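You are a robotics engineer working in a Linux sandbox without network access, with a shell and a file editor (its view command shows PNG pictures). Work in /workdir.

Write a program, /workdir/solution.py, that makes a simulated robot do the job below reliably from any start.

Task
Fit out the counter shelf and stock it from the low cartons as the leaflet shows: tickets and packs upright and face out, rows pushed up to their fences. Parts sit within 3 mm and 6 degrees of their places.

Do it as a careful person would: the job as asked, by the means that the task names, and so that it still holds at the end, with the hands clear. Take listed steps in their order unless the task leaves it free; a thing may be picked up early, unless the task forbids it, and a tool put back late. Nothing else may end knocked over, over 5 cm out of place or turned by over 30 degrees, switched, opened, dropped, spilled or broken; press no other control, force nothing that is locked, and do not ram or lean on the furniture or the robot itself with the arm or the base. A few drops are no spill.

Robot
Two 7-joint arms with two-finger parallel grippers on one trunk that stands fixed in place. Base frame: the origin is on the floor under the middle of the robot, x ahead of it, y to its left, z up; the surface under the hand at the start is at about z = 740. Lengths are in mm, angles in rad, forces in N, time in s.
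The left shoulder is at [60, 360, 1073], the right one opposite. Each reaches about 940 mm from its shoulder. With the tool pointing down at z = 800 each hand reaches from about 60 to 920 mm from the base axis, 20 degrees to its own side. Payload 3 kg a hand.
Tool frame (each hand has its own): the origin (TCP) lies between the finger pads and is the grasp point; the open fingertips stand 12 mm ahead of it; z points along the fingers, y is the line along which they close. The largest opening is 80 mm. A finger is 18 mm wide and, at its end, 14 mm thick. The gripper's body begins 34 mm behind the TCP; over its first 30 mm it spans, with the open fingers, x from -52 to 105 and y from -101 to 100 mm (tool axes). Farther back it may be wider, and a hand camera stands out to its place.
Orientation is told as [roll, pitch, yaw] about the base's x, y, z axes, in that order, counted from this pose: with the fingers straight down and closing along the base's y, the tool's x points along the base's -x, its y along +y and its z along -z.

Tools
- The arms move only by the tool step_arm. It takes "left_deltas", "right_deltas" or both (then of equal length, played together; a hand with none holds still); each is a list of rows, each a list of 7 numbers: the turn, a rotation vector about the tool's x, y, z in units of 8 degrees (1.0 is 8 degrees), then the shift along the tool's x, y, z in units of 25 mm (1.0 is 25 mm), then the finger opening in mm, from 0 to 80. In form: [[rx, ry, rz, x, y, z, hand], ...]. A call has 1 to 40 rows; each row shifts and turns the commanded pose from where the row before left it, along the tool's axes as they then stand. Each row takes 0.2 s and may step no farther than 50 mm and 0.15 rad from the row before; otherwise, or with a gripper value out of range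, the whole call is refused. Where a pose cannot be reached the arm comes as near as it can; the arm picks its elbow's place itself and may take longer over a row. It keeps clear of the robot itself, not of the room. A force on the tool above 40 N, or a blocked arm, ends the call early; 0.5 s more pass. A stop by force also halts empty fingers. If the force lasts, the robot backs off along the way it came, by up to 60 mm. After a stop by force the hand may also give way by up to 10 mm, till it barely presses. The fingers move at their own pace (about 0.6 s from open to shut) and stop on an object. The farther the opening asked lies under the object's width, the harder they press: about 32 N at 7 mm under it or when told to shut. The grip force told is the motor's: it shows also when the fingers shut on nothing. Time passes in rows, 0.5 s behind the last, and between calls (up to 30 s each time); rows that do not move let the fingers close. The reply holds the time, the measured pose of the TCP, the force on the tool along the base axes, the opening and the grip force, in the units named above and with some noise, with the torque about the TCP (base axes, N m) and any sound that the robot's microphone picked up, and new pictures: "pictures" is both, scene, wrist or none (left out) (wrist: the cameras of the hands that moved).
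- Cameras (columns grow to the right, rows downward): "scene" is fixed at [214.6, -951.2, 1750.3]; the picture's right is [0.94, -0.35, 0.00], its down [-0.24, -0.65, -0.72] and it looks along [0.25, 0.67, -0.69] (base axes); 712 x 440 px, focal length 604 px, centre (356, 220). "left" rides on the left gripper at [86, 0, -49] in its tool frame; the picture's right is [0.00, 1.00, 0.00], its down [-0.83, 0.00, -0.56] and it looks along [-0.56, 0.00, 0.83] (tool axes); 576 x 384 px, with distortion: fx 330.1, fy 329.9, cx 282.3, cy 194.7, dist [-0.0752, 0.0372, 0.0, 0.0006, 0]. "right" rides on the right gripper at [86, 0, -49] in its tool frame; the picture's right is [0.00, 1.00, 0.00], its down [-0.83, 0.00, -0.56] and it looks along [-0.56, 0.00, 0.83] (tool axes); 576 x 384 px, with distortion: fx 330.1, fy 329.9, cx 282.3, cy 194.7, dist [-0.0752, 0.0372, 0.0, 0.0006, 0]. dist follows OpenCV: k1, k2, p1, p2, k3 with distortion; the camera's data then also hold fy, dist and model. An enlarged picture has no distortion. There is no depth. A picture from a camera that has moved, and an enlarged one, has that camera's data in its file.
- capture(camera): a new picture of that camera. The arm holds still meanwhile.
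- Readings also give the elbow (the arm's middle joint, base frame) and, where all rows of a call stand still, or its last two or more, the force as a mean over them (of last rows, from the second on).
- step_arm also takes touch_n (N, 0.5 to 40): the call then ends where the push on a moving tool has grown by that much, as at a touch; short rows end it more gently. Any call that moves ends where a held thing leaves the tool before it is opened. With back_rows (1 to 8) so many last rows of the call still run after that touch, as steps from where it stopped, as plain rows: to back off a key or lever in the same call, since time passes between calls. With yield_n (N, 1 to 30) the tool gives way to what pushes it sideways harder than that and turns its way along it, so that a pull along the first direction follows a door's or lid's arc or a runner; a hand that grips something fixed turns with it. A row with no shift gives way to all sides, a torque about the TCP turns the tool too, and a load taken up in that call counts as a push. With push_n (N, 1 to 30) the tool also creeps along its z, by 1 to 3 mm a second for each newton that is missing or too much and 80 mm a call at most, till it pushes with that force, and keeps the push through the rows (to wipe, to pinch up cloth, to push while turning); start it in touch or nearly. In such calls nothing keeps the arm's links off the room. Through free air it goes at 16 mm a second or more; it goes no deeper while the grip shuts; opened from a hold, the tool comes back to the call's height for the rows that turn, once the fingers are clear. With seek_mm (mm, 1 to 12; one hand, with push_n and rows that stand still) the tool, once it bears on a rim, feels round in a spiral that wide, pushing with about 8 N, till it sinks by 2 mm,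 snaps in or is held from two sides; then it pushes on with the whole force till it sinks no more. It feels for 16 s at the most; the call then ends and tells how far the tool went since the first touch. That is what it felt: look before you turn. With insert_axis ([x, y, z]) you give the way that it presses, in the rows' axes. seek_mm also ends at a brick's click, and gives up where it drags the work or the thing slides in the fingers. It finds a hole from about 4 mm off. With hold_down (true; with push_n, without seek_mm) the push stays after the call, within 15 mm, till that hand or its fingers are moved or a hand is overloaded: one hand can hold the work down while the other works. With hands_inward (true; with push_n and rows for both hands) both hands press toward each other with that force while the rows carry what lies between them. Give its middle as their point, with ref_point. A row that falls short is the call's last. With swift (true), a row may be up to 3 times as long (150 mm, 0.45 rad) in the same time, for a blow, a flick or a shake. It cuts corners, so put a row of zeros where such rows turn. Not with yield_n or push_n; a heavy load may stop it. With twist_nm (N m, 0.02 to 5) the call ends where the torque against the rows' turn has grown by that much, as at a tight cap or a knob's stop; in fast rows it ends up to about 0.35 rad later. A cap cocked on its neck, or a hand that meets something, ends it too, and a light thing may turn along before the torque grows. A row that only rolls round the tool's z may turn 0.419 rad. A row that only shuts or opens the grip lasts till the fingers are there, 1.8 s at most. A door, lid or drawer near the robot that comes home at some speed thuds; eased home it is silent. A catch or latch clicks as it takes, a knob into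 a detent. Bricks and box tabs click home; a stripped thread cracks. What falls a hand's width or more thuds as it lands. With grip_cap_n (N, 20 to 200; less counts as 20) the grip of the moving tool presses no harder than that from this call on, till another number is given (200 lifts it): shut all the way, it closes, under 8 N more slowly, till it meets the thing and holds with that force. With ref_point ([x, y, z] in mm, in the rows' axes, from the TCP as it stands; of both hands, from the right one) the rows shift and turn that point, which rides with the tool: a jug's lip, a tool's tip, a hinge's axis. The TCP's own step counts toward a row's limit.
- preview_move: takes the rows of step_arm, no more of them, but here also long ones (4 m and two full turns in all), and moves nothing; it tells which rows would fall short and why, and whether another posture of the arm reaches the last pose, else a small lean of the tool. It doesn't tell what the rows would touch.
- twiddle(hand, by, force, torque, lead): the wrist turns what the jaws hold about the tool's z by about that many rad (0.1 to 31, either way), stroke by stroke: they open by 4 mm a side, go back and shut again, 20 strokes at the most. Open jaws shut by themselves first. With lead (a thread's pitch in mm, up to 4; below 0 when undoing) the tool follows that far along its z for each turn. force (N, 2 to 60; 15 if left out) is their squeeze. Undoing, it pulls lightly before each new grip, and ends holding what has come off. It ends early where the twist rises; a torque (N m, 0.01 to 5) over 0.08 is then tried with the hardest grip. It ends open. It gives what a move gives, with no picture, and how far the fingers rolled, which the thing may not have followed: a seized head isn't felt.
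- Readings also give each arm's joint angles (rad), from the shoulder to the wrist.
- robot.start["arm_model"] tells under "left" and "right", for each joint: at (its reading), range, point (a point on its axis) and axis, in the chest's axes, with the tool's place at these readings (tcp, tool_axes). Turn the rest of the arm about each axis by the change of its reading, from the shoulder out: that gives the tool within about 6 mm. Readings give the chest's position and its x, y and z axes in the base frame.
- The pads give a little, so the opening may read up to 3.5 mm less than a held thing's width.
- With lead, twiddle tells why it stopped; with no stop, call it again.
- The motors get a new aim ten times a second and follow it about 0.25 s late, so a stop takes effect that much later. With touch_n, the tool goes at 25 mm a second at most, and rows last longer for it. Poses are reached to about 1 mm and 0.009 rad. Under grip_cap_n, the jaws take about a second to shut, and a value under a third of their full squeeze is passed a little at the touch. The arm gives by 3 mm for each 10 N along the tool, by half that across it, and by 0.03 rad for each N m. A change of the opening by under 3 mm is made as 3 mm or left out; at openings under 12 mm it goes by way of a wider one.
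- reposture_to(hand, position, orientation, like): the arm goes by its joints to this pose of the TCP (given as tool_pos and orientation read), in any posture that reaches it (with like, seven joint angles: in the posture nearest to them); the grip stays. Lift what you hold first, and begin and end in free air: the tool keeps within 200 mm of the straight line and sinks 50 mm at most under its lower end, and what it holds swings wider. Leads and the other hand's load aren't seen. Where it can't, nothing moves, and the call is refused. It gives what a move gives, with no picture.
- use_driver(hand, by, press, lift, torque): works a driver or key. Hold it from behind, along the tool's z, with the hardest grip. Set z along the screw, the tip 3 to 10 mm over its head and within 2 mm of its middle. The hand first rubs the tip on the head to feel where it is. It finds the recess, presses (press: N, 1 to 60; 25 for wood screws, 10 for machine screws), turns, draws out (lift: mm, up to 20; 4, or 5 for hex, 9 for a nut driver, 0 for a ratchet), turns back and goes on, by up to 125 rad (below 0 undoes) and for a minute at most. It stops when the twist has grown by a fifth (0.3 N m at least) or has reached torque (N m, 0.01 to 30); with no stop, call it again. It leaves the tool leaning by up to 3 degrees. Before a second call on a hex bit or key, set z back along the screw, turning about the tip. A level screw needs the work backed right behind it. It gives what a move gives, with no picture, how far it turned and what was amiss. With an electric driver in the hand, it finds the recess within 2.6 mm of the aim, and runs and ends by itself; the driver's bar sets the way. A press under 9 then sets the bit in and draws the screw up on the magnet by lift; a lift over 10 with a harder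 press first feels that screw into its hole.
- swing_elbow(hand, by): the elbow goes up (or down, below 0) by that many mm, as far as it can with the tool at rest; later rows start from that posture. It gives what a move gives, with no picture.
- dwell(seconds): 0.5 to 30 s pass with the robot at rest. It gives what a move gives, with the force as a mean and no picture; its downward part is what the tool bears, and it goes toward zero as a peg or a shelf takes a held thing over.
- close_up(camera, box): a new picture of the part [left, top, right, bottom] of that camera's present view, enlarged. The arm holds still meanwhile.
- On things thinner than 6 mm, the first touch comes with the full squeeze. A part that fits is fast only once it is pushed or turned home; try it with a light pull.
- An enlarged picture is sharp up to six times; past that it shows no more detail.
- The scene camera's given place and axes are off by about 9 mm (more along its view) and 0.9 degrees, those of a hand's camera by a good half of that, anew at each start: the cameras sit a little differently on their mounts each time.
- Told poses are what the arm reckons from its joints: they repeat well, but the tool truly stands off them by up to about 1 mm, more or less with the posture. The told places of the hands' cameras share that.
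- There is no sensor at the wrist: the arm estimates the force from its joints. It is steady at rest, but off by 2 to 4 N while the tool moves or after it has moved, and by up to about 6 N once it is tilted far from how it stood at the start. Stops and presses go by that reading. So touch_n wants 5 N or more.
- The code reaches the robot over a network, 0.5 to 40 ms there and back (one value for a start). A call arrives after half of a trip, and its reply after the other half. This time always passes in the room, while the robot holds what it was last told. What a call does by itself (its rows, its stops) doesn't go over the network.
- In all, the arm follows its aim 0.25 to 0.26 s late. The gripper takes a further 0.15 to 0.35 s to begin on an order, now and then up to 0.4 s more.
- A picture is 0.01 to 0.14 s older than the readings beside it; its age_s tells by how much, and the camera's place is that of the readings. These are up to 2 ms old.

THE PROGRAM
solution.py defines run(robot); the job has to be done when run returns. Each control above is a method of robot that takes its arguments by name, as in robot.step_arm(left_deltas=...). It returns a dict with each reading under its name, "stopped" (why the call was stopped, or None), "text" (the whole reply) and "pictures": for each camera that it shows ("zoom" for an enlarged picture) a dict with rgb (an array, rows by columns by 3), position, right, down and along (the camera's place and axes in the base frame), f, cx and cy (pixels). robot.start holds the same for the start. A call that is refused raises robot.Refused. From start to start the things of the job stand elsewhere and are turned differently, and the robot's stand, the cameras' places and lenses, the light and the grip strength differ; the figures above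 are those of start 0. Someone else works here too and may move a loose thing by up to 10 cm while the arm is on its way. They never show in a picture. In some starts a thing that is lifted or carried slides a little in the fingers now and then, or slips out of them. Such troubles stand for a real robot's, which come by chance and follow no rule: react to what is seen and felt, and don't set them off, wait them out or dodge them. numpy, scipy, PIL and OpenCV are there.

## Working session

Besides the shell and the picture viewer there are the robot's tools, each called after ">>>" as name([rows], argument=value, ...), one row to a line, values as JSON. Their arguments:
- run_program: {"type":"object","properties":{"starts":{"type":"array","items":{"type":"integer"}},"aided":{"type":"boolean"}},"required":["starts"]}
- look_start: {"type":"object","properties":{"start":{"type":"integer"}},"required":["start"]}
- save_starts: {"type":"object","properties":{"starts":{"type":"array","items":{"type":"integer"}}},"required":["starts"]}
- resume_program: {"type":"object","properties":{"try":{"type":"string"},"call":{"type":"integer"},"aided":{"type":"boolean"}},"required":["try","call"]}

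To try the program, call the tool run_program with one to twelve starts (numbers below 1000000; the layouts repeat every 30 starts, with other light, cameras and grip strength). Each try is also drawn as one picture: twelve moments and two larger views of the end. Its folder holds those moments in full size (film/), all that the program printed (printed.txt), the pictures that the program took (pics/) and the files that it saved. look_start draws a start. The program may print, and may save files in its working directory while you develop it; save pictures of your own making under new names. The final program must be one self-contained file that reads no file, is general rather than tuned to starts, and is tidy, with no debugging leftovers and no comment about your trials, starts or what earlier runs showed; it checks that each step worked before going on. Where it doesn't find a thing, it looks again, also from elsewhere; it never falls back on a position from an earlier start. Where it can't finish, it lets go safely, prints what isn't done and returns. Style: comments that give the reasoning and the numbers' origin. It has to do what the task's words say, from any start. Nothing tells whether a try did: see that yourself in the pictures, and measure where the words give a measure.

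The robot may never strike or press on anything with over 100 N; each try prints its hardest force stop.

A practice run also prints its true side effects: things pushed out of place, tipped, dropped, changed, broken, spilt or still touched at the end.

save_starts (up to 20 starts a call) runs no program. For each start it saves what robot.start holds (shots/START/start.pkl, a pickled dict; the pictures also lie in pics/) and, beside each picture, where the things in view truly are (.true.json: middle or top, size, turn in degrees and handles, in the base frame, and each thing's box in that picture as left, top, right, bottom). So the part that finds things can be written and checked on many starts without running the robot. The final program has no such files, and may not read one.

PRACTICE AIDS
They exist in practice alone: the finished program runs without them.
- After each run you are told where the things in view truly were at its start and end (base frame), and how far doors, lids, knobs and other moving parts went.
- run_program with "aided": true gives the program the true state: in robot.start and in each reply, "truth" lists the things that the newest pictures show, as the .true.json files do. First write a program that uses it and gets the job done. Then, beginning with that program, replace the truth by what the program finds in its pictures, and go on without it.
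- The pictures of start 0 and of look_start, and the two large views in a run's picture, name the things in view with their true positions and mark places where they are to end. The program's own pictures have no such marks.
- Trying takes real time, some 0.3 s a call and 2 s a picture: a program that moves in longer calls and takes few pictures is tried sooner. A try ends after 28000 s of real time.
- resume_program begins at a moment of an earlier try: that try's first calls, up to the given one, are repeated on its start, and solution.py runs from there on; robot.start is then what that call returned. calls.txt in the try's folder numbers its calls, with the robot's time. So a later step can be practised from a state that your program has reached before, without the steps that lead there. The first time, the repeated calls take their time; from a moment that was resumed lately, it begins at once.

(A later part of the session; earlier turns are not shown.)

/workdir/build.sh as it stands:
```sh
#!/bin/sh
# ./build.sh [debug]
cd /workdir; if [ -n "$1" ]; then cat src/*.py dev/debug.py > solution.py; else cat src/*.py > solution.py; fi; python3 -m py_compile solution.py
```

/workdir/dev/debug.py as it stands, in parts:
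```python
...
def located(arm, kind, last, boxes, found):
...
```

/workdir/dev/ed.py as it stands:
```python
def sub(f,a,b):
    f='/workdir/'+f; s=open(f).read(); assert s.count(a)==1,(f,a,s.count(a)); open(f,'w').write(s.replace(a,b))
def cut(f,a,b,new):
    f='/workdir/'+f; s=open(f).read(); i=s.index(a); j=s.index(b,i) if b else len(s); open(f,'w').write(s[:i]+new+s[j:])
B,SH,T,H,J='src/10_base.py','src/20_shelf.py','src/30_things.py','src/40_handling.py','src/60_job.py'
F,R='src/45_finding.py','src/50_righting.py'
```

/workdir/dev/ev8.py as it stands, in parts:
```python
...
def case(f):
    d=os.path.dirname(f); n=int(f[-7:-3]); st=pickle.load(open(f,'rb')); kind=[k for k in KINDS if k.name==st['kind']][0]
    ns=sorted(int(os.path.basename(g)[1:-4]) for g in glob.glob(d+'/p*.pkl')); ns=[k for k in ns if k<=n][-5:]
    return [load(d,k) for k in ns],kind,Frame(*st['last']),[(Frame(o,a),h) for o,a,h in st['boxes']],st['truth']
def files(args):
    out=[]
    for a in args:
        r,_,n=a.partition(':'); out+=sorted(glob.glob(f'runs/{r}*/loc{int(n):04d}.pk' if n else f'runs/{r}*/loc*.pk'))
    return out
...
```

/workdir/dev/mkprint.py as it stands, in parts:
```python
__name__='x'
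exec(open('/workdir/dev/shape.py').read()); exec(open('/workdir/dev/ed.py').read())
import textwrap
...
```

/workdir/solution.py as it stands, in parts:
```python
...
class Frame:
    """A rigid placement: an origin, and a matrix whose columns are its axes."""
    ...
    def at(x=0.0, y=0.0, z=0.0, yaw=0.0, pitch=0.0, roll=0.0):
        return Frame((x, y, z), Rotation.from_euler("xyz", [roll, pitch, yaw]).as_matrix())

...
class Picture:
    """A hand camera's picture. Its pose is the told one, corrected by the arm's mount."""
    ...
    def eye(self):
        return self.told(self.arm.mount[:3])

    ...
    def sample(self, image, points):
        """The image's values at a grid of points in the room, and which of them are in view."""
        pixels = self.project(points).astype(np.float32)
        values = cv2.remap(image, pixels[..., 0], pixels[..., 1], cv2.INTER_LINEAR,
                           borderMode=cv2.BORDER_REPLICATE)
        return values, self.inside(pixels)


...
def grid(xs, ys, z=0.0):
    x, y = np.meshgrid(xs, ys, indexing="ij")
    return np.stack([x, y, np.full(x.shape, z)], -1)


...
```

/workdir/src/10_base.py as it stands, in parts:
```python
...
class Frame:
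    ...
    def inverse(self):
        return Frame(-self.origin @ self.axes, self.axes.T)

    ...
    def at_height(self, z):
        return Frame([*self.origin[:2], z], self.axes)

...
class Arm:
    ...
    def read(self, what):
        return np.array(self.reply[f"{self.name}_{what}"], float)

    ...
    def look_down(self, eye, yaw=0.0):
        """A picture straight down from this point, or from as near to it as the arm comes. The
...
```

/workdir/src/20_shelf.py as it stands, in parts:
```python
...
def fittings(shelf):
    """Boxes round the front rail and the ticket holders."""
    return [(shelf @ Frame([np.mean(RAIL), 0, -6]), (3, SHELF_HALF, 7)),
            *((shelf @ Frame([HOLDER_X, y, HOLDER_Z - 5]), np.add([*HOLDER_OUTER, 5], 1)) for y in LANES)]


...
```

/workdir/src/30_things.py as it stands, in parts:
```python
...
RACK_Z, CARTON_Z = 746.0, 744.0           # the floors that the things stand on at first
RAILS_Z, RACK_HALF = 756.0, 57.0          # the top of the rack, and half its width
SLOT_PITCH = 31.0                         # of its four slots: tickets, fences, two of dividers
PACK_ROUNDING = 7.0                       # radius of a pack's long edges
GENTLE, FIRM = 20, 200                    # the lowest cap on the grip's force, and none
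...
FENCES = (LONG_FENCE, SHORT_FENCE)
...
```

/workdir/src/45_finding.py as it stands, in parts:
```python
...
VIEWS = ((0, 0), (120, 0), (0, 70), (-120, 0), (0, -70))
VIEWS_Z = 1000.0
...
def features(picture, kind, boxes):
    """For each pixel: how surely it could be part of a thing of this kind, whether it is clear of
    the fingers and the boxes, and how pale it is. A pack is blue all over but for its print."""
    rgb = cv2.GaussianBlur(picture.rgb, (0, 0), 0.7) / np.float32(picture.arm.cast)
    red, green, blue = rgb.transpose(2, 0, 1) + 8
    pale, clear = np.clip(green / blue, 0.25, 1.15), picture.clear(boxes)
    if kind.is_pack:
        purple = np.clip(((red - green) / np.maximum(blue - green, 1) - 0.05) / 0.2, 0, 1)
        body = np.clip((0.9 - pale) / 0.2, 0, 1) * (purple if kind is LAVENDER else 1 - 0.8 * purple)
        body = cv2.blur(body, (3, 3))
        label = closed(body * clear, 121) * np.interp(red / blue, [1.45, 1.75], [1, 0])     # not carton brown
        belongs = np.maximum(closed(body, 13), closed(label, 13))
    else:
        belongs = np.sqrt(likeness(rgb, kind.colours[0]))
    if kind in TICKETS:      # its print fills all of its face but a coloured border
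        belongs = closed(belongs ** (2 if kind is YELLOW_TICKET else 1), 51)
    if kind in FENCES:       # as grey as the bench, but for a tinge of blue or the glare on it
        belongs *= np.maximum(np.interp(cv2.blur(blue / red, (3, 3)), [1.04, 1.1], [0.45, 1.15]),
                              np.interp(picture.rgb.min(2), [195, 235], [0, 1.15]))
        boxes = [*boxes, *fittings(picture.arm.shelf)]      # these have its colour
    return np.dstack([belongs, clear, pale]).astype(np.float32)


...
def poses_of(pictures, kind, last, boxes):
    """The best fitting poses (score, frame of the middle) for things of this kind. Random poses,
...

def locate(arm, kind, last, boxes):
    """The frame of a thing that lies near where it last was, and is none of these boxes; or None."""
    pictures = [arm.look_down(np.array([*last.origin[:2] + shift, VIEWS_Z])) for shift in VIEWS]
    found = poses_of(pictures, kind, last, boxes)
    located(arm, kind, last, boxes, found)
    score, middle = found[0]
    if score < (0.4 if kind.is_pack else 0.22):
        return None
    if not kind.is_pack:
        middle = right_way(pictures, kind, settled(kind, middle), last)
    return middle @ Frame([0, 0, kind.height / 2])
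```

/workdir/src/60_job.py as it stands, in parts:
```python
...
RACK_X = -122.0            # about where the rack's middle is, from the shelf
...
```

```bash
cd /workdir && ./build.sh d; head -20 dev/ev10.py; cat > /tmp/a.py <<'EOF'
import sys,glob,pickle; sys.path.insert(0,'/workdir')
from solution import *
import types
def load(f):
    k=pickle.load(open(f,'rb')); d=k['pic']; d['rgb']=cv2.imdecode(d['rgb'],1)
    a=types.SimpleNamespace(mount=k['mount'],cast=k.get('cast',np.ones(3)),shelf=Frame(*k['shelf']),width=k['read'][k['arm']+'_grip_width'],name=k['arm'])
    p=Picture(d,a); p.truth=k['truth']; return p
if __name__=='__main__':
  for n in (36,49):
    p=load(f'/workdir/runs/060_start86/p{n:03d}.pkl')
    xs=np.arange(-64,65,2.)
    v=p.sample(p.rgb,Frame.at(385.5,0,756)(grid(xs,np.arange(182,200,2.))))[0].mean(1)
    print(n,p.eye.round(),' '.join(f'{x:.0f}:{a:.0f}' for x,a in zip(xs,v[:,0]-v[:,2])))
    ys=np.arange(195,235,2.)
    print([(y,int(a)) for y,a in zip(ys,(lambda v:v[:,0]-v[:,2])(p.sample(p.rgb,Frame.at(385.5,0,756)(grid([21,10],ys)))[0].mean(0)))])
EOF
cp /tmp/a.py dev/ld.py; python3 /tmp/a.py | sed 's/np.float64//g'
```

```text
# locate over all saved sets of some kinds: ev10.py NAMEPART [globs]
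__name__='x'
exec(open('/workdir/dev/ev8.py').read())
from multiprocessing import get_context
def one(f):
    ps,kind,last,boxes,t=case(f)
    F=poses_of(ps,kind,last,boxes); s,m=F[0]
    if not kind.is_pack: m=right_way(ps,kind,settled(kind,m),last)
    e=Rotation.from_matrix(m.axes).as_euler('ZXY',True)
    return ' '.join(map(str,(f[5:8],f.split('start')[1][:-3],kind.name[:8],f'{s:.2f}/{F[1][0] if F[1:] else 0:.2f}',m.origin.round().astype(int),e.round().astype(int),t and f"err {(m.origin-t['centre']).round().astype(int)} y{t['yaw']+90:.0f} t{t['tilt']}")))
fs=[f for f in files(sys.argv[2:] or ['']) if sys.argv[1] in pickle.load(open(f,'rb'))['kind']]
import __main__; one.__module__='__main__'
cv2.setNumThreads(1)
with get_context('fork').Pool(2) as P:
    for r in P.imap(one,fs): print(r)
36 [400. 102. 957.] -64:3 -62:12 -60:11 -58:3 -56:2 -54:32 -52:80 -50:83 -48:76 -46:39 -44:47 -42:75 -40:75 -38:68 -36:48 -34:53 -32:56 -30:61 -28:60 -26:56 -24:53 -22:19 -20:6 -18:13 -16:17 -14:3 -12:46 -10:62 -8:60 -6:49 -4:42 -2:42 0:47 2:51 4:50 6:51 8:64 10:79 12:79 14:28 16:-46 18:-34 20:63 22:75 24:70 26:48 28:51 30:55 32:55 34:56 36:56 38:56 40:73 42:80 44:80 46:40 48:37 50:55 52:55 54:8 56:-38 58:-45 60:-3 62:3 64:3
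[((195.0), 78), ((197.0), 79), ((199.0), 80), ((201.0), 80), ((203.0), 80), ((205.0), 82), ((207.0), 83), ((209.0), 83), ((211.0), 82), ((213.0), 83), ((215.0), 83), ((217.0), 83), ((219.0), 83), ((221.0), 81), ((223.0), 41), ((225.0), 2), ((227.0), 1), ((229.0), 1), ((231.0), 1), ((233.0), 1)]
49 [ 402.  101. 1000.] -64:1 -62:1 -60:1 -58:1 -56:4 -54:47 -52:78 -50:79 -48:68 -46:38 -44:46 -42:69 -40:70 -38:64 -36:49 -34:46 -32:53 -30:59 -28:56 -26:53 -24:55 -22:45 -20:15 -18:4 -16:10 -14:4 -12:43 -10:64 -8:61 -6:47 -4:39 -2:41 0:45 2:47 4:47 6:48 8:58 10:72 12:74 14:57 16:36 18:43 20:69 22:72 24:65 26:44 28:41 30:41 32:35 34:26 36:18 38:12 40:21 42:18 44:10 46:-7 48:-8 50:15 52:38 54:42 56:15 58:-28 60:-28 62:-2 64:3
[((195.0), 74), ((197.0), 74), ((199.0), 75), ((201.0), 75), ((203.0), 74), ((205.0), 75), ((207.0), 74), ((209.0), 75), ((211.0), 76), ((213.0), 76), ((215.0), 76), ((217.0), 77), ((219.0), 75), ((221.0), 72), ((223.0), 47), ((225.0), 6), ((227.0), 2), ((229.0), 1), ((231.0), 1), ((233.0), 1)]
```

```bash
cd /workdir && cp -r src src_bak1 && cat > /tmp/e1.py <<'EOF'
exec(open('dev/ed.py').read())
sub(T,"""RAILS_Z, RACK_HALF = 756.0, 57.0          # the top of the rack, and half its width
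SLOT_PITCH = 31.0                         # of its four slots: tickets, fences, two of dividers
""","""RAILS_Z, RACK_HALF = 756.0, (54.5, 223.0) # the top of the rack, and half its width and length
RACK_SLOTS = 31.0 * np.arange(-1.5, 2)    # across it; each lies between two rails 6 mm wide
""")
sub(F,"""    pale, clear = np.clip(green / blue, 0.25, 1.15), picture.clear(boxes)
""","""    if kind in FENCES:
        boxes = [*boxes, *fittings(picture.arm.shelf)]      # these have its colour
    pale, clear = np.clip(green / blue, 0.25, 1.15), picture.clear(boxes)
""")
sub(F,"""        boxes = [*boxes, *fittings(picture.arm.shelf)]      # these have its colour
    return""","    return")
cut(F,"def locate(","    located(",'''def find_rack(pictures, guess):
    """The rack is loose, and may have been shifted across or turned. Its rails are the reddest."""
    xs, ys, yaws = np.arange(-120, 120.1, 0.5), np.arange(-190, 191, 10), np.arange(-0.16, 0.161, 0.004)
    across = xs[abs(xs) < RACK_HALF[0] + 12]
    weights = np.interp(np.min(abs(across[:, None] - RACK_SLOTS), 1), [1, 3, 7, 9, 14], [-1.5, 1, 1, -1, 0])
    weights[abs(across) > RACK_HALF[0] + 1] = -1
    woods = [np.clip(np.subtract(*(picture.rgb / picture.arm.cast)[..., ::2].transpose(2, 0, 1)), 0, 120).astype(np.float32)
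             for picture in pictures]

    def scores(yaw):
        points = (guess.at_height(RAILS_Z) @ Frame.at(yaw=yaw))(grid(xs, ys))
        profile = sum(np.prod(picture.sample(wood, points), 0).sum(1) for picture, wood in zip(pictures, woods))
        return np.correlate(profile, weights + 0.15)

    table = np.array([scores(yaw) for yaw in yaws])
    i, j = np.unravel_index(table.argmax(), table.shape)
    return guess @ Frame.at(yaw=yaws[i]) @ Frame([xs[j] - across[0], 0, 0])


def look_round(arm, place):
    return [arm.look_down(np.array([*place.origin[:2] + shift, VIEWS_Z])) for shift in VIEWS]


def locate(pictures, kind, last, boxes):
    """The frame of a thing that lies near where it last was, and is none of these boxes; or None."""
    found = poses_of(pictures, kind, last, boxes)
''')
sub(F,"    located(arm, kind","    located(pictures[0].arm, kind")
EOF
python3 /tmp/e1.py; ./build.sh d; cat > dev/ev12.py <<'EOF'
__name__='x'
exec(open('/workdir/dev/ev8.py').read())
import time
E=[]
for f in files(['04','060']):
    k=pickle.load(open(f,'rb'))
    if 'pack' in k['kind']: continue
    try: ps,kind,last,boxes,t=case(f)
    except Exception as e: continue
    d=f.rsplit('/',1)[0]; n=int(f[-7:-3]); T=pickle.load(open(f'{d}/p{n:03d}.pkl','rb'))['truth'] or []
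    for m in (2,4,6,8):
        try: T+=pickle.load(open(f'{d}/p{n-m:03d}.pkl','rb'))['truth'] or []
        except: pass
    sh=ps[0].arm.shelf
    r=find_rack(ps,(sh@Frame([RACK_X,0,0])).at_height(RACK_Z))
    P=np.array(list({tuple(x['centre']) for x in T if 'pack' not in x['name'] and x['tilt']<1 and sh.inverse()(x['centre'])[0]<-50 and x['centre'][2]<776})).reshape(-1,3)
    x=r.inverse()(P)[:,0]; e=x-RACK_SLOTS[np.argmin(abs(x[:,None]-RACK_SLOTS),1)]
    if len(e):
        E.append(abs(e).max())
        if E[-1]>1.8: print(f,r.origin.round(),round(np.degrees(r.yaw),1),e.round(1),P[:,1],last.origin.round())
print(len(E),np.percentile(E,[50,90]))
EOF
time python3 dev/ev12.py
```

```text
runs/043_start66/loc0047.pk [313.  50. 746.] -1.0 [ 1.  32.   1.   0.4  0.8  1.2  1.5  1.2] [190. -37. -36. -60. -84.  65. 214.  65.] [363. 164. 867.]
runs/043_start69/loc0047.pk [438.  51. 746.] -0.3 [9.  9.8 9.8 9.3 8.9 8.6 9.3 8.7 8.9] [-92. -44. -43.  57. -68. 206.  57. 182. 157.] [497. 158. 866.]
runs/044_start66/loc0047.pk [344.  50. 746.] -0.2 [ 3.1 -0.2  3.2  4.1 -0.2 -1.   1.5  1.5 -0.1] [190. -37. 163. 214. -36. -84.  65.  65. -60.] [364. 164. 878.]
runs/044_start66/loc0139.pk [344.  50. 746.] -0.8 [2.4 1.6 1.7 1.6] [-60.  64. -85.  65.] [359. -36. 866.]
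runs/044_start66/loc0150.pk [344.  50. 746.] -0.8 [1.9 1.1 1.2 1.1] [-60.  64. -85.  65.] [376. -38. 782.]
runs/044_start69/loc0092.pk [446.  51. 746.] 0.2 [-1.6 -2.1 -1.8 -1.6] [-43.  56. -93. -43.] [459. 158. 877.]
runs/044_start71/loc0062.pk [472. 153. 746.] -4.1 [ 0.3  0.  31.5  0.7  0.4  0.2 -0.2  0.3] [267.  18.  36. 289.  38. 142.  -8. 140.] [534. 238. 784.]
runs/045_start66/loc0047.pk [313.  51. 746.] -1.1 [ 1.  32.1  1.1  0.6  1.5  1.3  1.   1.3] [190. -37. -36. -60. 213.  65. -84.  65.] [364. 164. 881.]
runs/045_start66/loc0064.pk [334.  50. 746.] -1.7 [ 8.8 11.7 11.6 11.4  9.1 10.6 12.1 10.6] [190. -37. -36. -60. 213.  65. -84.  65.] [372. 163. 764.]
runs/045_start66/loc0104.pk [344.  50. 746.] -0.9 [1.6 1.5 0.4 0.8 2.3 1.5] [190.  65. -60. -84. 213.  65.] [371. -37. 780.]
runs/045_start69/loc0047.pk [438.  51. 746.] -0.0 [8.7 8.7 8.7 9.7 8.7 9.6 9.7 9.6 9.6] [-92. -43. -43.  57. -68. 206.  57. 182. 157.] [496. 157. 864.]
runs/045_start69/loc0089.pk [446.  51. 746.] 0.4 [-1.9 -1.7 -0.8 -1.5 -0.9 -1.5] [-93. -69.  56. -43. 181. -43.] [461. 157. 874.]
runs/045_start69/loc0114.pk [446.  51. 746.] 0.4 [-1.9 -1.7 -1.5 -0.9 -1.8 -1.5] [-93. -69. -43. 181.  56. -43.] [502. 202. 799.]
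runs/045_start71/loc0407.pk [540. 150. 746.] -1.3 [-31.] [136.] [645. 289. 865.]
runs/046_start66/loc0158.pk [344.  50. 746.] -0.9 [1.9 0.8 2.5 0.8] [190.  65. 213. -60.] [388. -38. 873.]
runs/046_start66/loc0173.pk [344.  50. 746.] -0.9 [1.9 0.8 2.5 0.8] [190.  65. 213. -60.] [357. -36. 757.]
runs/046_start66/loc0188.pk [344.  50. 746.] -0.9 [1.9 0.8 2.5 0.8] [190.  65. 213. -60.] [357. -65. 757.]
runs/046_start66/loc0629.pk [335.  50. 746.] -0.7 [1.9] [66.] [304. 191. 759.]
runs/046_start69/loc0291.pk [447.  51. 746.] 0.2 [-1.3 -2.2] [182. -68.] [430.  56. 860.]
runs/046_start69/loc0314.pk [447.  51. 746.] -0.0 [-1.7 -1.8] [-69. 182.] [430.  59. 754.]
runs/046_start69/loc0394.pk [448.  51. 746.] 0.2 [-2.3 -2.2] [182. -69.] [443.  32. 755.]
runs/047_start66/loc0537.pk [329.  50. 746.] 1.0 [1.2 1.9 1.6] [187.  61. 211.] [342. -63. 874.]
runs/047_start68/loc0135.pk [391.  49. 746.] -3.6 [1.5 1.7 1.1 1.4 1.3 2.1] [ 146. -130. -104.   19.   21.  168.] [401. -84. 881.]
runs/047_start73/loc0079.pk [447. 150. 746.] -1.7 [-1.4 -1.9 -1.2 -1.3 -1.4 -1.  -1.6 -1.4] [158.   9. 284.  56.  57. 307.  34. 159.] [495. 256. 863.]
runs/047_start73/loc0109.pk [476. 149. 746.] -2.0 [ -0.5  -0.8 -31.7 -32.   -0.9] [ 56.   9.  34. 159. 158.] [638. 207. 884.]
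runs/047_start73/loc0164.pk [476. 149. 746.] -1.7 [ -0.3   0.   -0.9 -31.4  -0.4] [ 55. 307.   9. 159. 158.] [630. 256. 780.]
runs/047_start73/loc0217.pk [476. 149. 746.] -1.7 [ -0.9   0.  -31.4  -0.4] [  9. 307. 159. 158.] [630. 255. 780.]
runs/047_start73/loc0248.pk [476. 149. 746.] -1.7 [ -1.4  -0.5 -31.9  -0.9] [  9. 307. 159. 158.] [630. 255. 780.]
runs/047_start73/loc0279.pk [476. 149. 746.] -1.7 [ -1.4  -0.5 -31.9  -0.9] [  9. 307. 159. 158.] [630. 256. 780.]
runs/047_start74/loc0157.pk [381.  99. 746.] -1.2 [-0.7 -1.4 -0.7 -2. ] [ 71. -78.  72. -53.] [370. 389. 861.]
runs/047_start74/loc0315.pk [409.  98. 746.] -1.7 [-31.7 -31.2] [-53. 197.] [639. 204. 761.]
runs/047_start74/loc0456.pk [368. 103. 746.] -7.5 [-30.8] [233.] [406. -32. 750.]
runs/060_start86/loc0094.pk [378.  -1. 746.] -0.7 [ 9.8  9.5  9.8 10.1 10.4  9.5] [ -98.    2.  -98. -122. -147.    3.] [422. 101. 778.]
186 [0.89 2.44]
real	2m39.909s
user	2m27.627s
sys	0m1.554s
```

```bash
cd /workdir && ls && wc -l src/* && cat build.sh && cat dev/x.sh && cat dev/ed.py && cat src/10_base.py
```

```text
__pycache__
build.sh
dev
pics
runs
shots
solution.py
src
src_bak1
start0
view
   322 src/10_base.py
   235 src/20_shelf.py
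   160 src/30_things.py
   164 src/40_handling.py
   251 src/45_finding.py
   243 src/50_righting.py
   614 src/60_job.py
  1989 total
#!/bin/sh
# ./build.sh [debug]
cd /workdir; if [ -n "$1" ]; then cat src/*.py dev/debug.py > solution.py; else cat src/*.py > solution.py; fi; python3 -m py_compile solution.py
#!/bin/sh
# x.sh EXPFILE : build an experiment
cd /workdir; cat src/*.py dev/debug.py dev/resume.py dev/drops.py $1 > solution.py; python3 -m py_compile solution.py
def sub(f,a,b):
    f='/workdir/'+f; s=open(f).read(); assert s.count(a)==1,(f,a,s.count(a)); open(f,'w').write(s.replace(a,b))
def cut(f,a,b,new):
    f='/workdir/'+f; s=open(f).read(); i=s.index(a); j=s.index(b,i) if b else len(s); open(f,'w').write(s[:i]+new+s[j:])
B,SH,T,H,J='src/10_base.py','src/20_shelf.py','src/30_things.py','src/40_handling.py','src/60_job.py'
F,R='src/45_finding.py','src/50_righting.py'
from collections import namedtuple

import cv2
import numpy as np
from scipy.ndimage import gaussian_filter, gaussian_filter1d, map_coordinates
from scipy.optimize import least_squares, minimize
from scipy.spatial.transform import Rotation

# ---------------------------------------------------------------- geometry

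UP = np.array([0.0, 0.0, 1.0])


class Frame:
    """A rigid placement: an origin, and a matrix whose columns are its axes."""

    def __init__(self, origin=(0, 0, 0), axes=None):
        self.origin = np.array(origin, float)
        self.axes = np.eye(3) if axes is None else np.array(axes, float)

    @staticmethod
    def at(x=0.0, y=0.0, z=0.0, yaw=0.0, pitch=0.0, roll=0.0):
        return Frame((x, y, z), Rotation.from_euler("xyz", [roll, pitch, yaw]).as_matrix())

    @staticmethod
    def twist(six):
        """From a shift and a rotation vector."""
        return Frame(six[:3], Rotation.from_rotvec(six[3:]).as_matrix())

    def __matmul__(self, other):
        return Frame(self(other.origin), self.axes @ other.axes)

    def __call__(self, points):
        return np.asarray(points, float) @ self.axes.T + self.origin

    def inverse(self):
        return Frame(-self.origin @ self.axes, self.axes.T)

    def shifted(self, by):
        return Frame(self.origin + by, self.axes)

    def at_height(self, z):
        return Frame([*self.origin[:2], z], self.axes)

    @property
    def yaw(self):
        return np.arctan2(self.axes[1, 0], self.axes[0, 0])


def wrap(angle, period=2 * np.pi):
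    return (angle + period / 2) % period - period / 2


def unit(vectors):
    return vectors / (np.linalg.norm(vectors, axis=-1, keepdims=True) + 1e-12)


def hidden(eye, points, boxes):
    """Which points lie behind one of the boxes (frame, half sizes), seen from the eye."""
    behind = np.zeros(len(points), bool)
    for frame, half in boxes:
        into = frame.inverse()
        start = into(eye)
        way = into(points) - start + 1e-9
        a, b = (-np.array(half) - start) / way, (np.array(half) - start) / way
        enter, leave = np.minimum(a, b).max(1), np.maximum(a, b).min(1)
        behind |= (enter < leave) & (enter < 1) & (leave > 0)
    return behind


class Trouble(Exception):
    """A step did not work out; the text says how."""


class Astray(Trouble):
    """A thing of this kind has left the hand or its place; the frame is where it last was."""

    def __init__(self, text, kind, frame):
        super().__init__(text)
        self.kind, self.frame = kind, frame


# ---------------------------------------------------------------- the robot

FINGERS_DOWN = Frame(axes=np.diag([-1.0, 1.0, -1.0]))   # the tool at roll = pitch = yaw = 0
CAMERA_LEAN = 0.5975                                     # of the hand camera, toward the fingers
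CAMERA = Frame([86, 0, -49], np.transpose([[0, 1, 0],
                                           [-np.cos(CAMERA_LEAN), 0, -np.sin(CAMERA_LEAN)],
                                           [-np.sin(CAMERA_LEAN), 0, np.cos(CAMERA_LEAN)]]))
TIP = 12.0                                               # the fingertips, ahead of the TCP
ROW_MM, ROW_RAD, MAX_ROWS = 45.0, 0.14, 40               # a little under step_arm's limits
WRIST_BACK, WRIST_ASIDE = 207.0, 88.0                    # the wrist's middle, from the TCP
WRIST_SPAN = (222.0, 712.0)                              # from the shoulder, inside the elbow's stops
NEAR, REACH = 312.0, 795.0                               # the same for the TCP with the fingers down
ELBOW_UP = (0.0, -0.4, 0.0, 2.6, 0.0, 0.9, -0.8)
TRUNK_X = 290.0                                          # the wrist stays this far ahead of the trunk
CLEAR_Z = 900.0                                          # an empty hand passes over everything


def hand(x, y, z, yaw=0.0, pitch=0.0, roll=0.0):
    """A tool pose, with its angles counted as the robot tells them."""
    return Frame.at(x, y, z, yaw, pitch, roll) @ FINGERS_DOWN


class Picture:
    """A hand camera's picture. Its pose is the told one, corrected by the arm's mount."""

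    def __init__(self, data, arm):
        self.arm, self.width = arm, arm.width
        self.rgb = np.asarray(data["rgb"], np.float32)
        self.grey = self.rgb.mean(2)
        axes = np.transpose([data["right"], data["down"], data["along"]])
        self.told = Frame(data["position"], Rotation.from_matrix(axes).as_matrix())
        self.tool = self.told @ CAMERA.inverse()
        self.focal = np.array([data["f"], data.get("fy", data["f"])])
        self.centre = np.array([data["cx"], data["cy"]]) - 0.5   # told from the pixel's corner
        self.dist = data.get("dist", np.zeros(5))
        self.size = np.array(self.grey.shape[::-1])

    @property
    def eye(self):
        return self.told(self.arm.mount[:3])

    def project(self, points, mount=None):
        """Pixels of points; those outside the lens's field land far off the picture."""
        camera = self.told @ Frame.twist(self.arm.mount if mount is None else mount)
        q = camera.inverse()(points)
        depth = np.maximum(q[..., 2], 1e-3)
        x, y = np.clip(q[..., 0] / depth, -3, 3), np.clip(q[..., 1] / depth, -3, 3)
        k1, k2, p1, p2, k3 = self.dist
        r = np.minimum(x * x + y * y, 2.0)
        bent = np.stack([x * k + 2 * p1 * x * y + p2 * (r + 2 * x * x),
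                         y * k + 2 * p2 * x * y + p1 * (r + 2 * y * y)], -1)
        return self.centre + self.focal * bent

    def inside(self, pixels, margin=0):
        return np.all((pixels >= margin) & (pixels <= self.size - 1 - margin), -1)

    def fingers(self):
        """Boxes round this hand's own fingers, which hide what is behind them."""
        return [(self.tool @ Frame([0, side * (self.width / 2 + 16), -12]), (15, 20, 28))
                for side in (-1, 1)]

    def clear(self, boxes=()):
        """1 for the pixels that show neither the fingers nor one of these boxes."""
        mask = np.ones(self.grey.shape, np.float32)
        corners = np.reshape(np.meshgrid(*[(-1, 1)] * 3), (3, 8)).T
        for frame, half in [*self.fingers(), *boxes]:
            cv2.fillConvexPoly(mask, cv2.convexHull(np.int32(self.project(frame(corners * half)))), 0)
        return mask

    def sample(self, image, points):
        """The image's values at a grid of points in the room, and which of them are in view."""
        pixels = self.project(points).astype(np.float32)
        values = cv2.remap(image, pixels[..., 0], pixels[..., 1], cv2.INTER_LINEAR,
                           borderMode=cv2.BORDER_REPLICATE)
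        return values, self.inside(pixels)


class Arm:
    """One arm, moved to poses in the base frame."""

    def __init__(self, robot, name):
        self.robot, self.name = robot, name
        self.side = 1 if name == "left" else -1
        self.shoulder = np.array([60.0, self.side * 360.0, 1073.0])
        self.reply = robot.start
        self.opening = 80.0
        self.mount = np.zeros(6)     # how the camera sits off its told pose
        self.shelf = None            # the shelf's frame as this arm reckons it
        self.cast = np.ones(3)       # the camera's colour cast
        self.load = None             # what the fingers hold
        self.bias = Frame()
        self.picture(robot.start["pictures"][name])

    def read(self, what):
        return np.array(self.reply[f"{self.name}_{what}"], float)

    @property
    def width(self):
        return float(self.read("grip_width"))

    @property
    def force(self):
        return self.read("contact_force")

    @property
    def told(self):
        return hand(*self.read("tool_pos"), *self.read("orientation")[::-1])

    @property
    def pose(self):
        return Frame(self.told.origin + self.bias.origin, self.bias.axes @ self.told.axes)

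    def picture(self, data):
        # The tool's readings stand off the camera's by a steady millimetre or so. Everything is
        # measured by camera, so the readings are brought into line with it.
        picture = Picture(data, self)
        self.bias = Frame(picture.tool.origin - self.told.origin, picture.tool.axes @ self.told.axes.T)
        return picture

    def look(self):
        """A picture after a short rest, since pictures are a little older than their pose."""
        self.step([[0.0] * 6], pictures="wrist")
        return self.picture(self.reply["pictures"][self.name])

    def step(self, rows, **options):
        """Plays rows at the present opening; returns why they were stopped, or None."""
        rows = [[float(v) for v in row] + [float(min(self.opening, 80))] for row in rows]
        for first in range(0, len(rows), MAX_ROWS):
            deltas = {f"{self.name}_deltas": rows[first:first + MAX_ROWS]}
            self.reply = self.robot.step_arm(**deltas, **options)
            self.check_load()
            if self.reply["stopped"] or "out of reach" in self.reply["text"]:
                break
        return self.reply["stopped"]

    def check_load(self):
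        load = self.load
        if load and ("left the tool" in str(self.reply["stopped"]) or self.width < 0.6 * load.width):
            self.load = None
            raise Astray("it slipped out of the fingers", load.kind, self.pose @ load.grip.inverse())

    def angles(self, pose):
        """Roll, pitch and yaw; the yaw is cut where the wrist's joint has its stop."""
        roll, pitch, yaw = Rotation.from_matrix((pose @ FINGERS_DOWN).axes).as_euler("xyz")
        middle = -self.side * 1.0
        return np.array([roll, pitch, middle + wrap(yaw - middle)])

    def between(self, start, goal, pace=ROW_MM):
        """Poses along the straight line from start to goal, a row apart."""
        angles = self.angles(start)
        shift, turn = goal.origin - start.origin, self.angles(goal) - angles
        count = int(max(np.linalg.norm(shift) / pace, np.abs(turn).sum() / ROW_RAD)) + 1
        return [hand(*(start.origin + share * shift), *(angles + share * turn)[::-1])
                for share in np.arange(1, count + 1) / count]

    def feel(self, *poses, pace=ROW_MM, **options):
        """Moves through the poses, pace mm a row at most; returns whether something stopped it."""
        rows, last = [], self.pose
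        for goal in poses:
            for pose in self.between(last, goal, pace):
                step, last = last.inverse() @ pose, pose
                rows.append([*Rotation.from_matrix(step.axes).as_rotvec(degrees=True) / 8,
                             *step.origin / 25])
        stopped = bool(self.step(rows, **options))
        if not stopped and "push_n" not in options and np.linalg.norm(self.pose.origin - last.origin) > 10:
            raise Trouble(f"the {self.name} arm does not reach {last.origin.round()}")
        return stopped

    def touch_down(self, *poses):
        """Goes through the poses, slowly to the last; returns whether it touched something. The
        force reading may start up falsely on the quick part, so the slow part is always tried."""
        self.feel(*poses[:-1], touch_n=7)
        return self.feel(poses[-1], pace=2, touch_n=5.5)

    def move(self, *poses, pace=ROW_MM):
        """Moves through free air."""
        if self.feel(*poses, pace=pace):
            raise Trouble(f"the {self.name} arm was stopped: {self.reply['stopped']}")

    def stretch(self, place):
        """How far out from the shoulder a place lies."""
        return np.linalg.norm((place.origin - self.shoulder)[:2])

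    def reaches(self, pose):
        """Whether the hand can work in this pose and above it."""
        return NEAR < self.stretch(pose) < REACH and self.excess(pose) <= 0

    def excess(self, pose, margin=0.0):
        """By how much the wrist would be too far from the shoulder, or (below 0) too near."""
        offset = pose([0, 0, -WRIST_BACK]) - self.shoulder
        x, y, z = offset @ pose.axes
        span = np.hypot(z, np.hypot(x, y) - WRIST_ASIDE)
        return span - np.clip(span, WRIST_SPAN[0] + margin, WRIST_SPAN[1] - margin)

    def awkwardness(self, pose):
        """Roughly how many mm a pose is out of bounds: by the arm's reach, by bringing the wrist
        near the trunk, or by the wrist's stop."""
        twist = abs(self.angles(pose)[2] + self.side * 1.0)
        return (abs(self.excess(pose, 12)) + max(0, TRUNK_X - pose([0, 0, -WRIST_BACK])[0])
                + 200 * max(0, twist - 2.8))

    def within_reach(self, pose):
        """The pose, moved level to or from the shoulder as far as the arm needs."""
        outward = unit((pose([0, 0, -WRIST_BACK]) - self.shoulder) * [1, 1, 0])
        for _ in range(4):
            pose = pose.shifted(-self.excess(pose) * outward)
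        return pose

    def way_to(self, goal, height=CLEAR_Z):
        """The poses of a way that leads up, across at a safe height, and down."""
        up, over = (pose.at_height(max(pose.origin[2], height)) for pose in (self.pose, goal))
        return [*map(self.within_reach, [up, *self.between(up, over)]), goal]

    def take_posture(self, joints):
        """Keeps the tool's pose, with the arm as near to these joint angles as it can be."""
        try:
            self.reply = self.robot.reposture_to(
                hand=self.name, position=self.read("tool_pos").tolist(),
                orientation=self.read("orientation").tolist(), like=list(joints))
        except self.robot.Refused:
            pass

    def look_down(self, eye, yaw=0.0):
        """A picture straight down from this point, or from as near to it as the arm comes. The
        hand has to lean for that; it leans whichever way keeps the wrist within reach."""
        tilted = [hand(0, 0, 0, yaw - self.side * quarter * np.pi / 2, CAMERA_LEAN) for quarter in (1, 0, 2, -1)]
        goal = self.within_reach(min((pose.shifted(eye - pose(CAMERA(self.mount[:3]))) for pose in tilted),
                                     key=self.awkwardness))
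        step = self.pose.inverse() @ goal
        near = np.linalg.norm(step.origin) < 70 and step.axes[0, 0] > 0.98
        self.opening = 80.0
        self.move(*([goal] if near else self.way_to(goal)))
        return self.look()

    def grip(self, opening, **options):
        self.opening = opening
        self.step([[0.0] * 6] * 2, **options)
```

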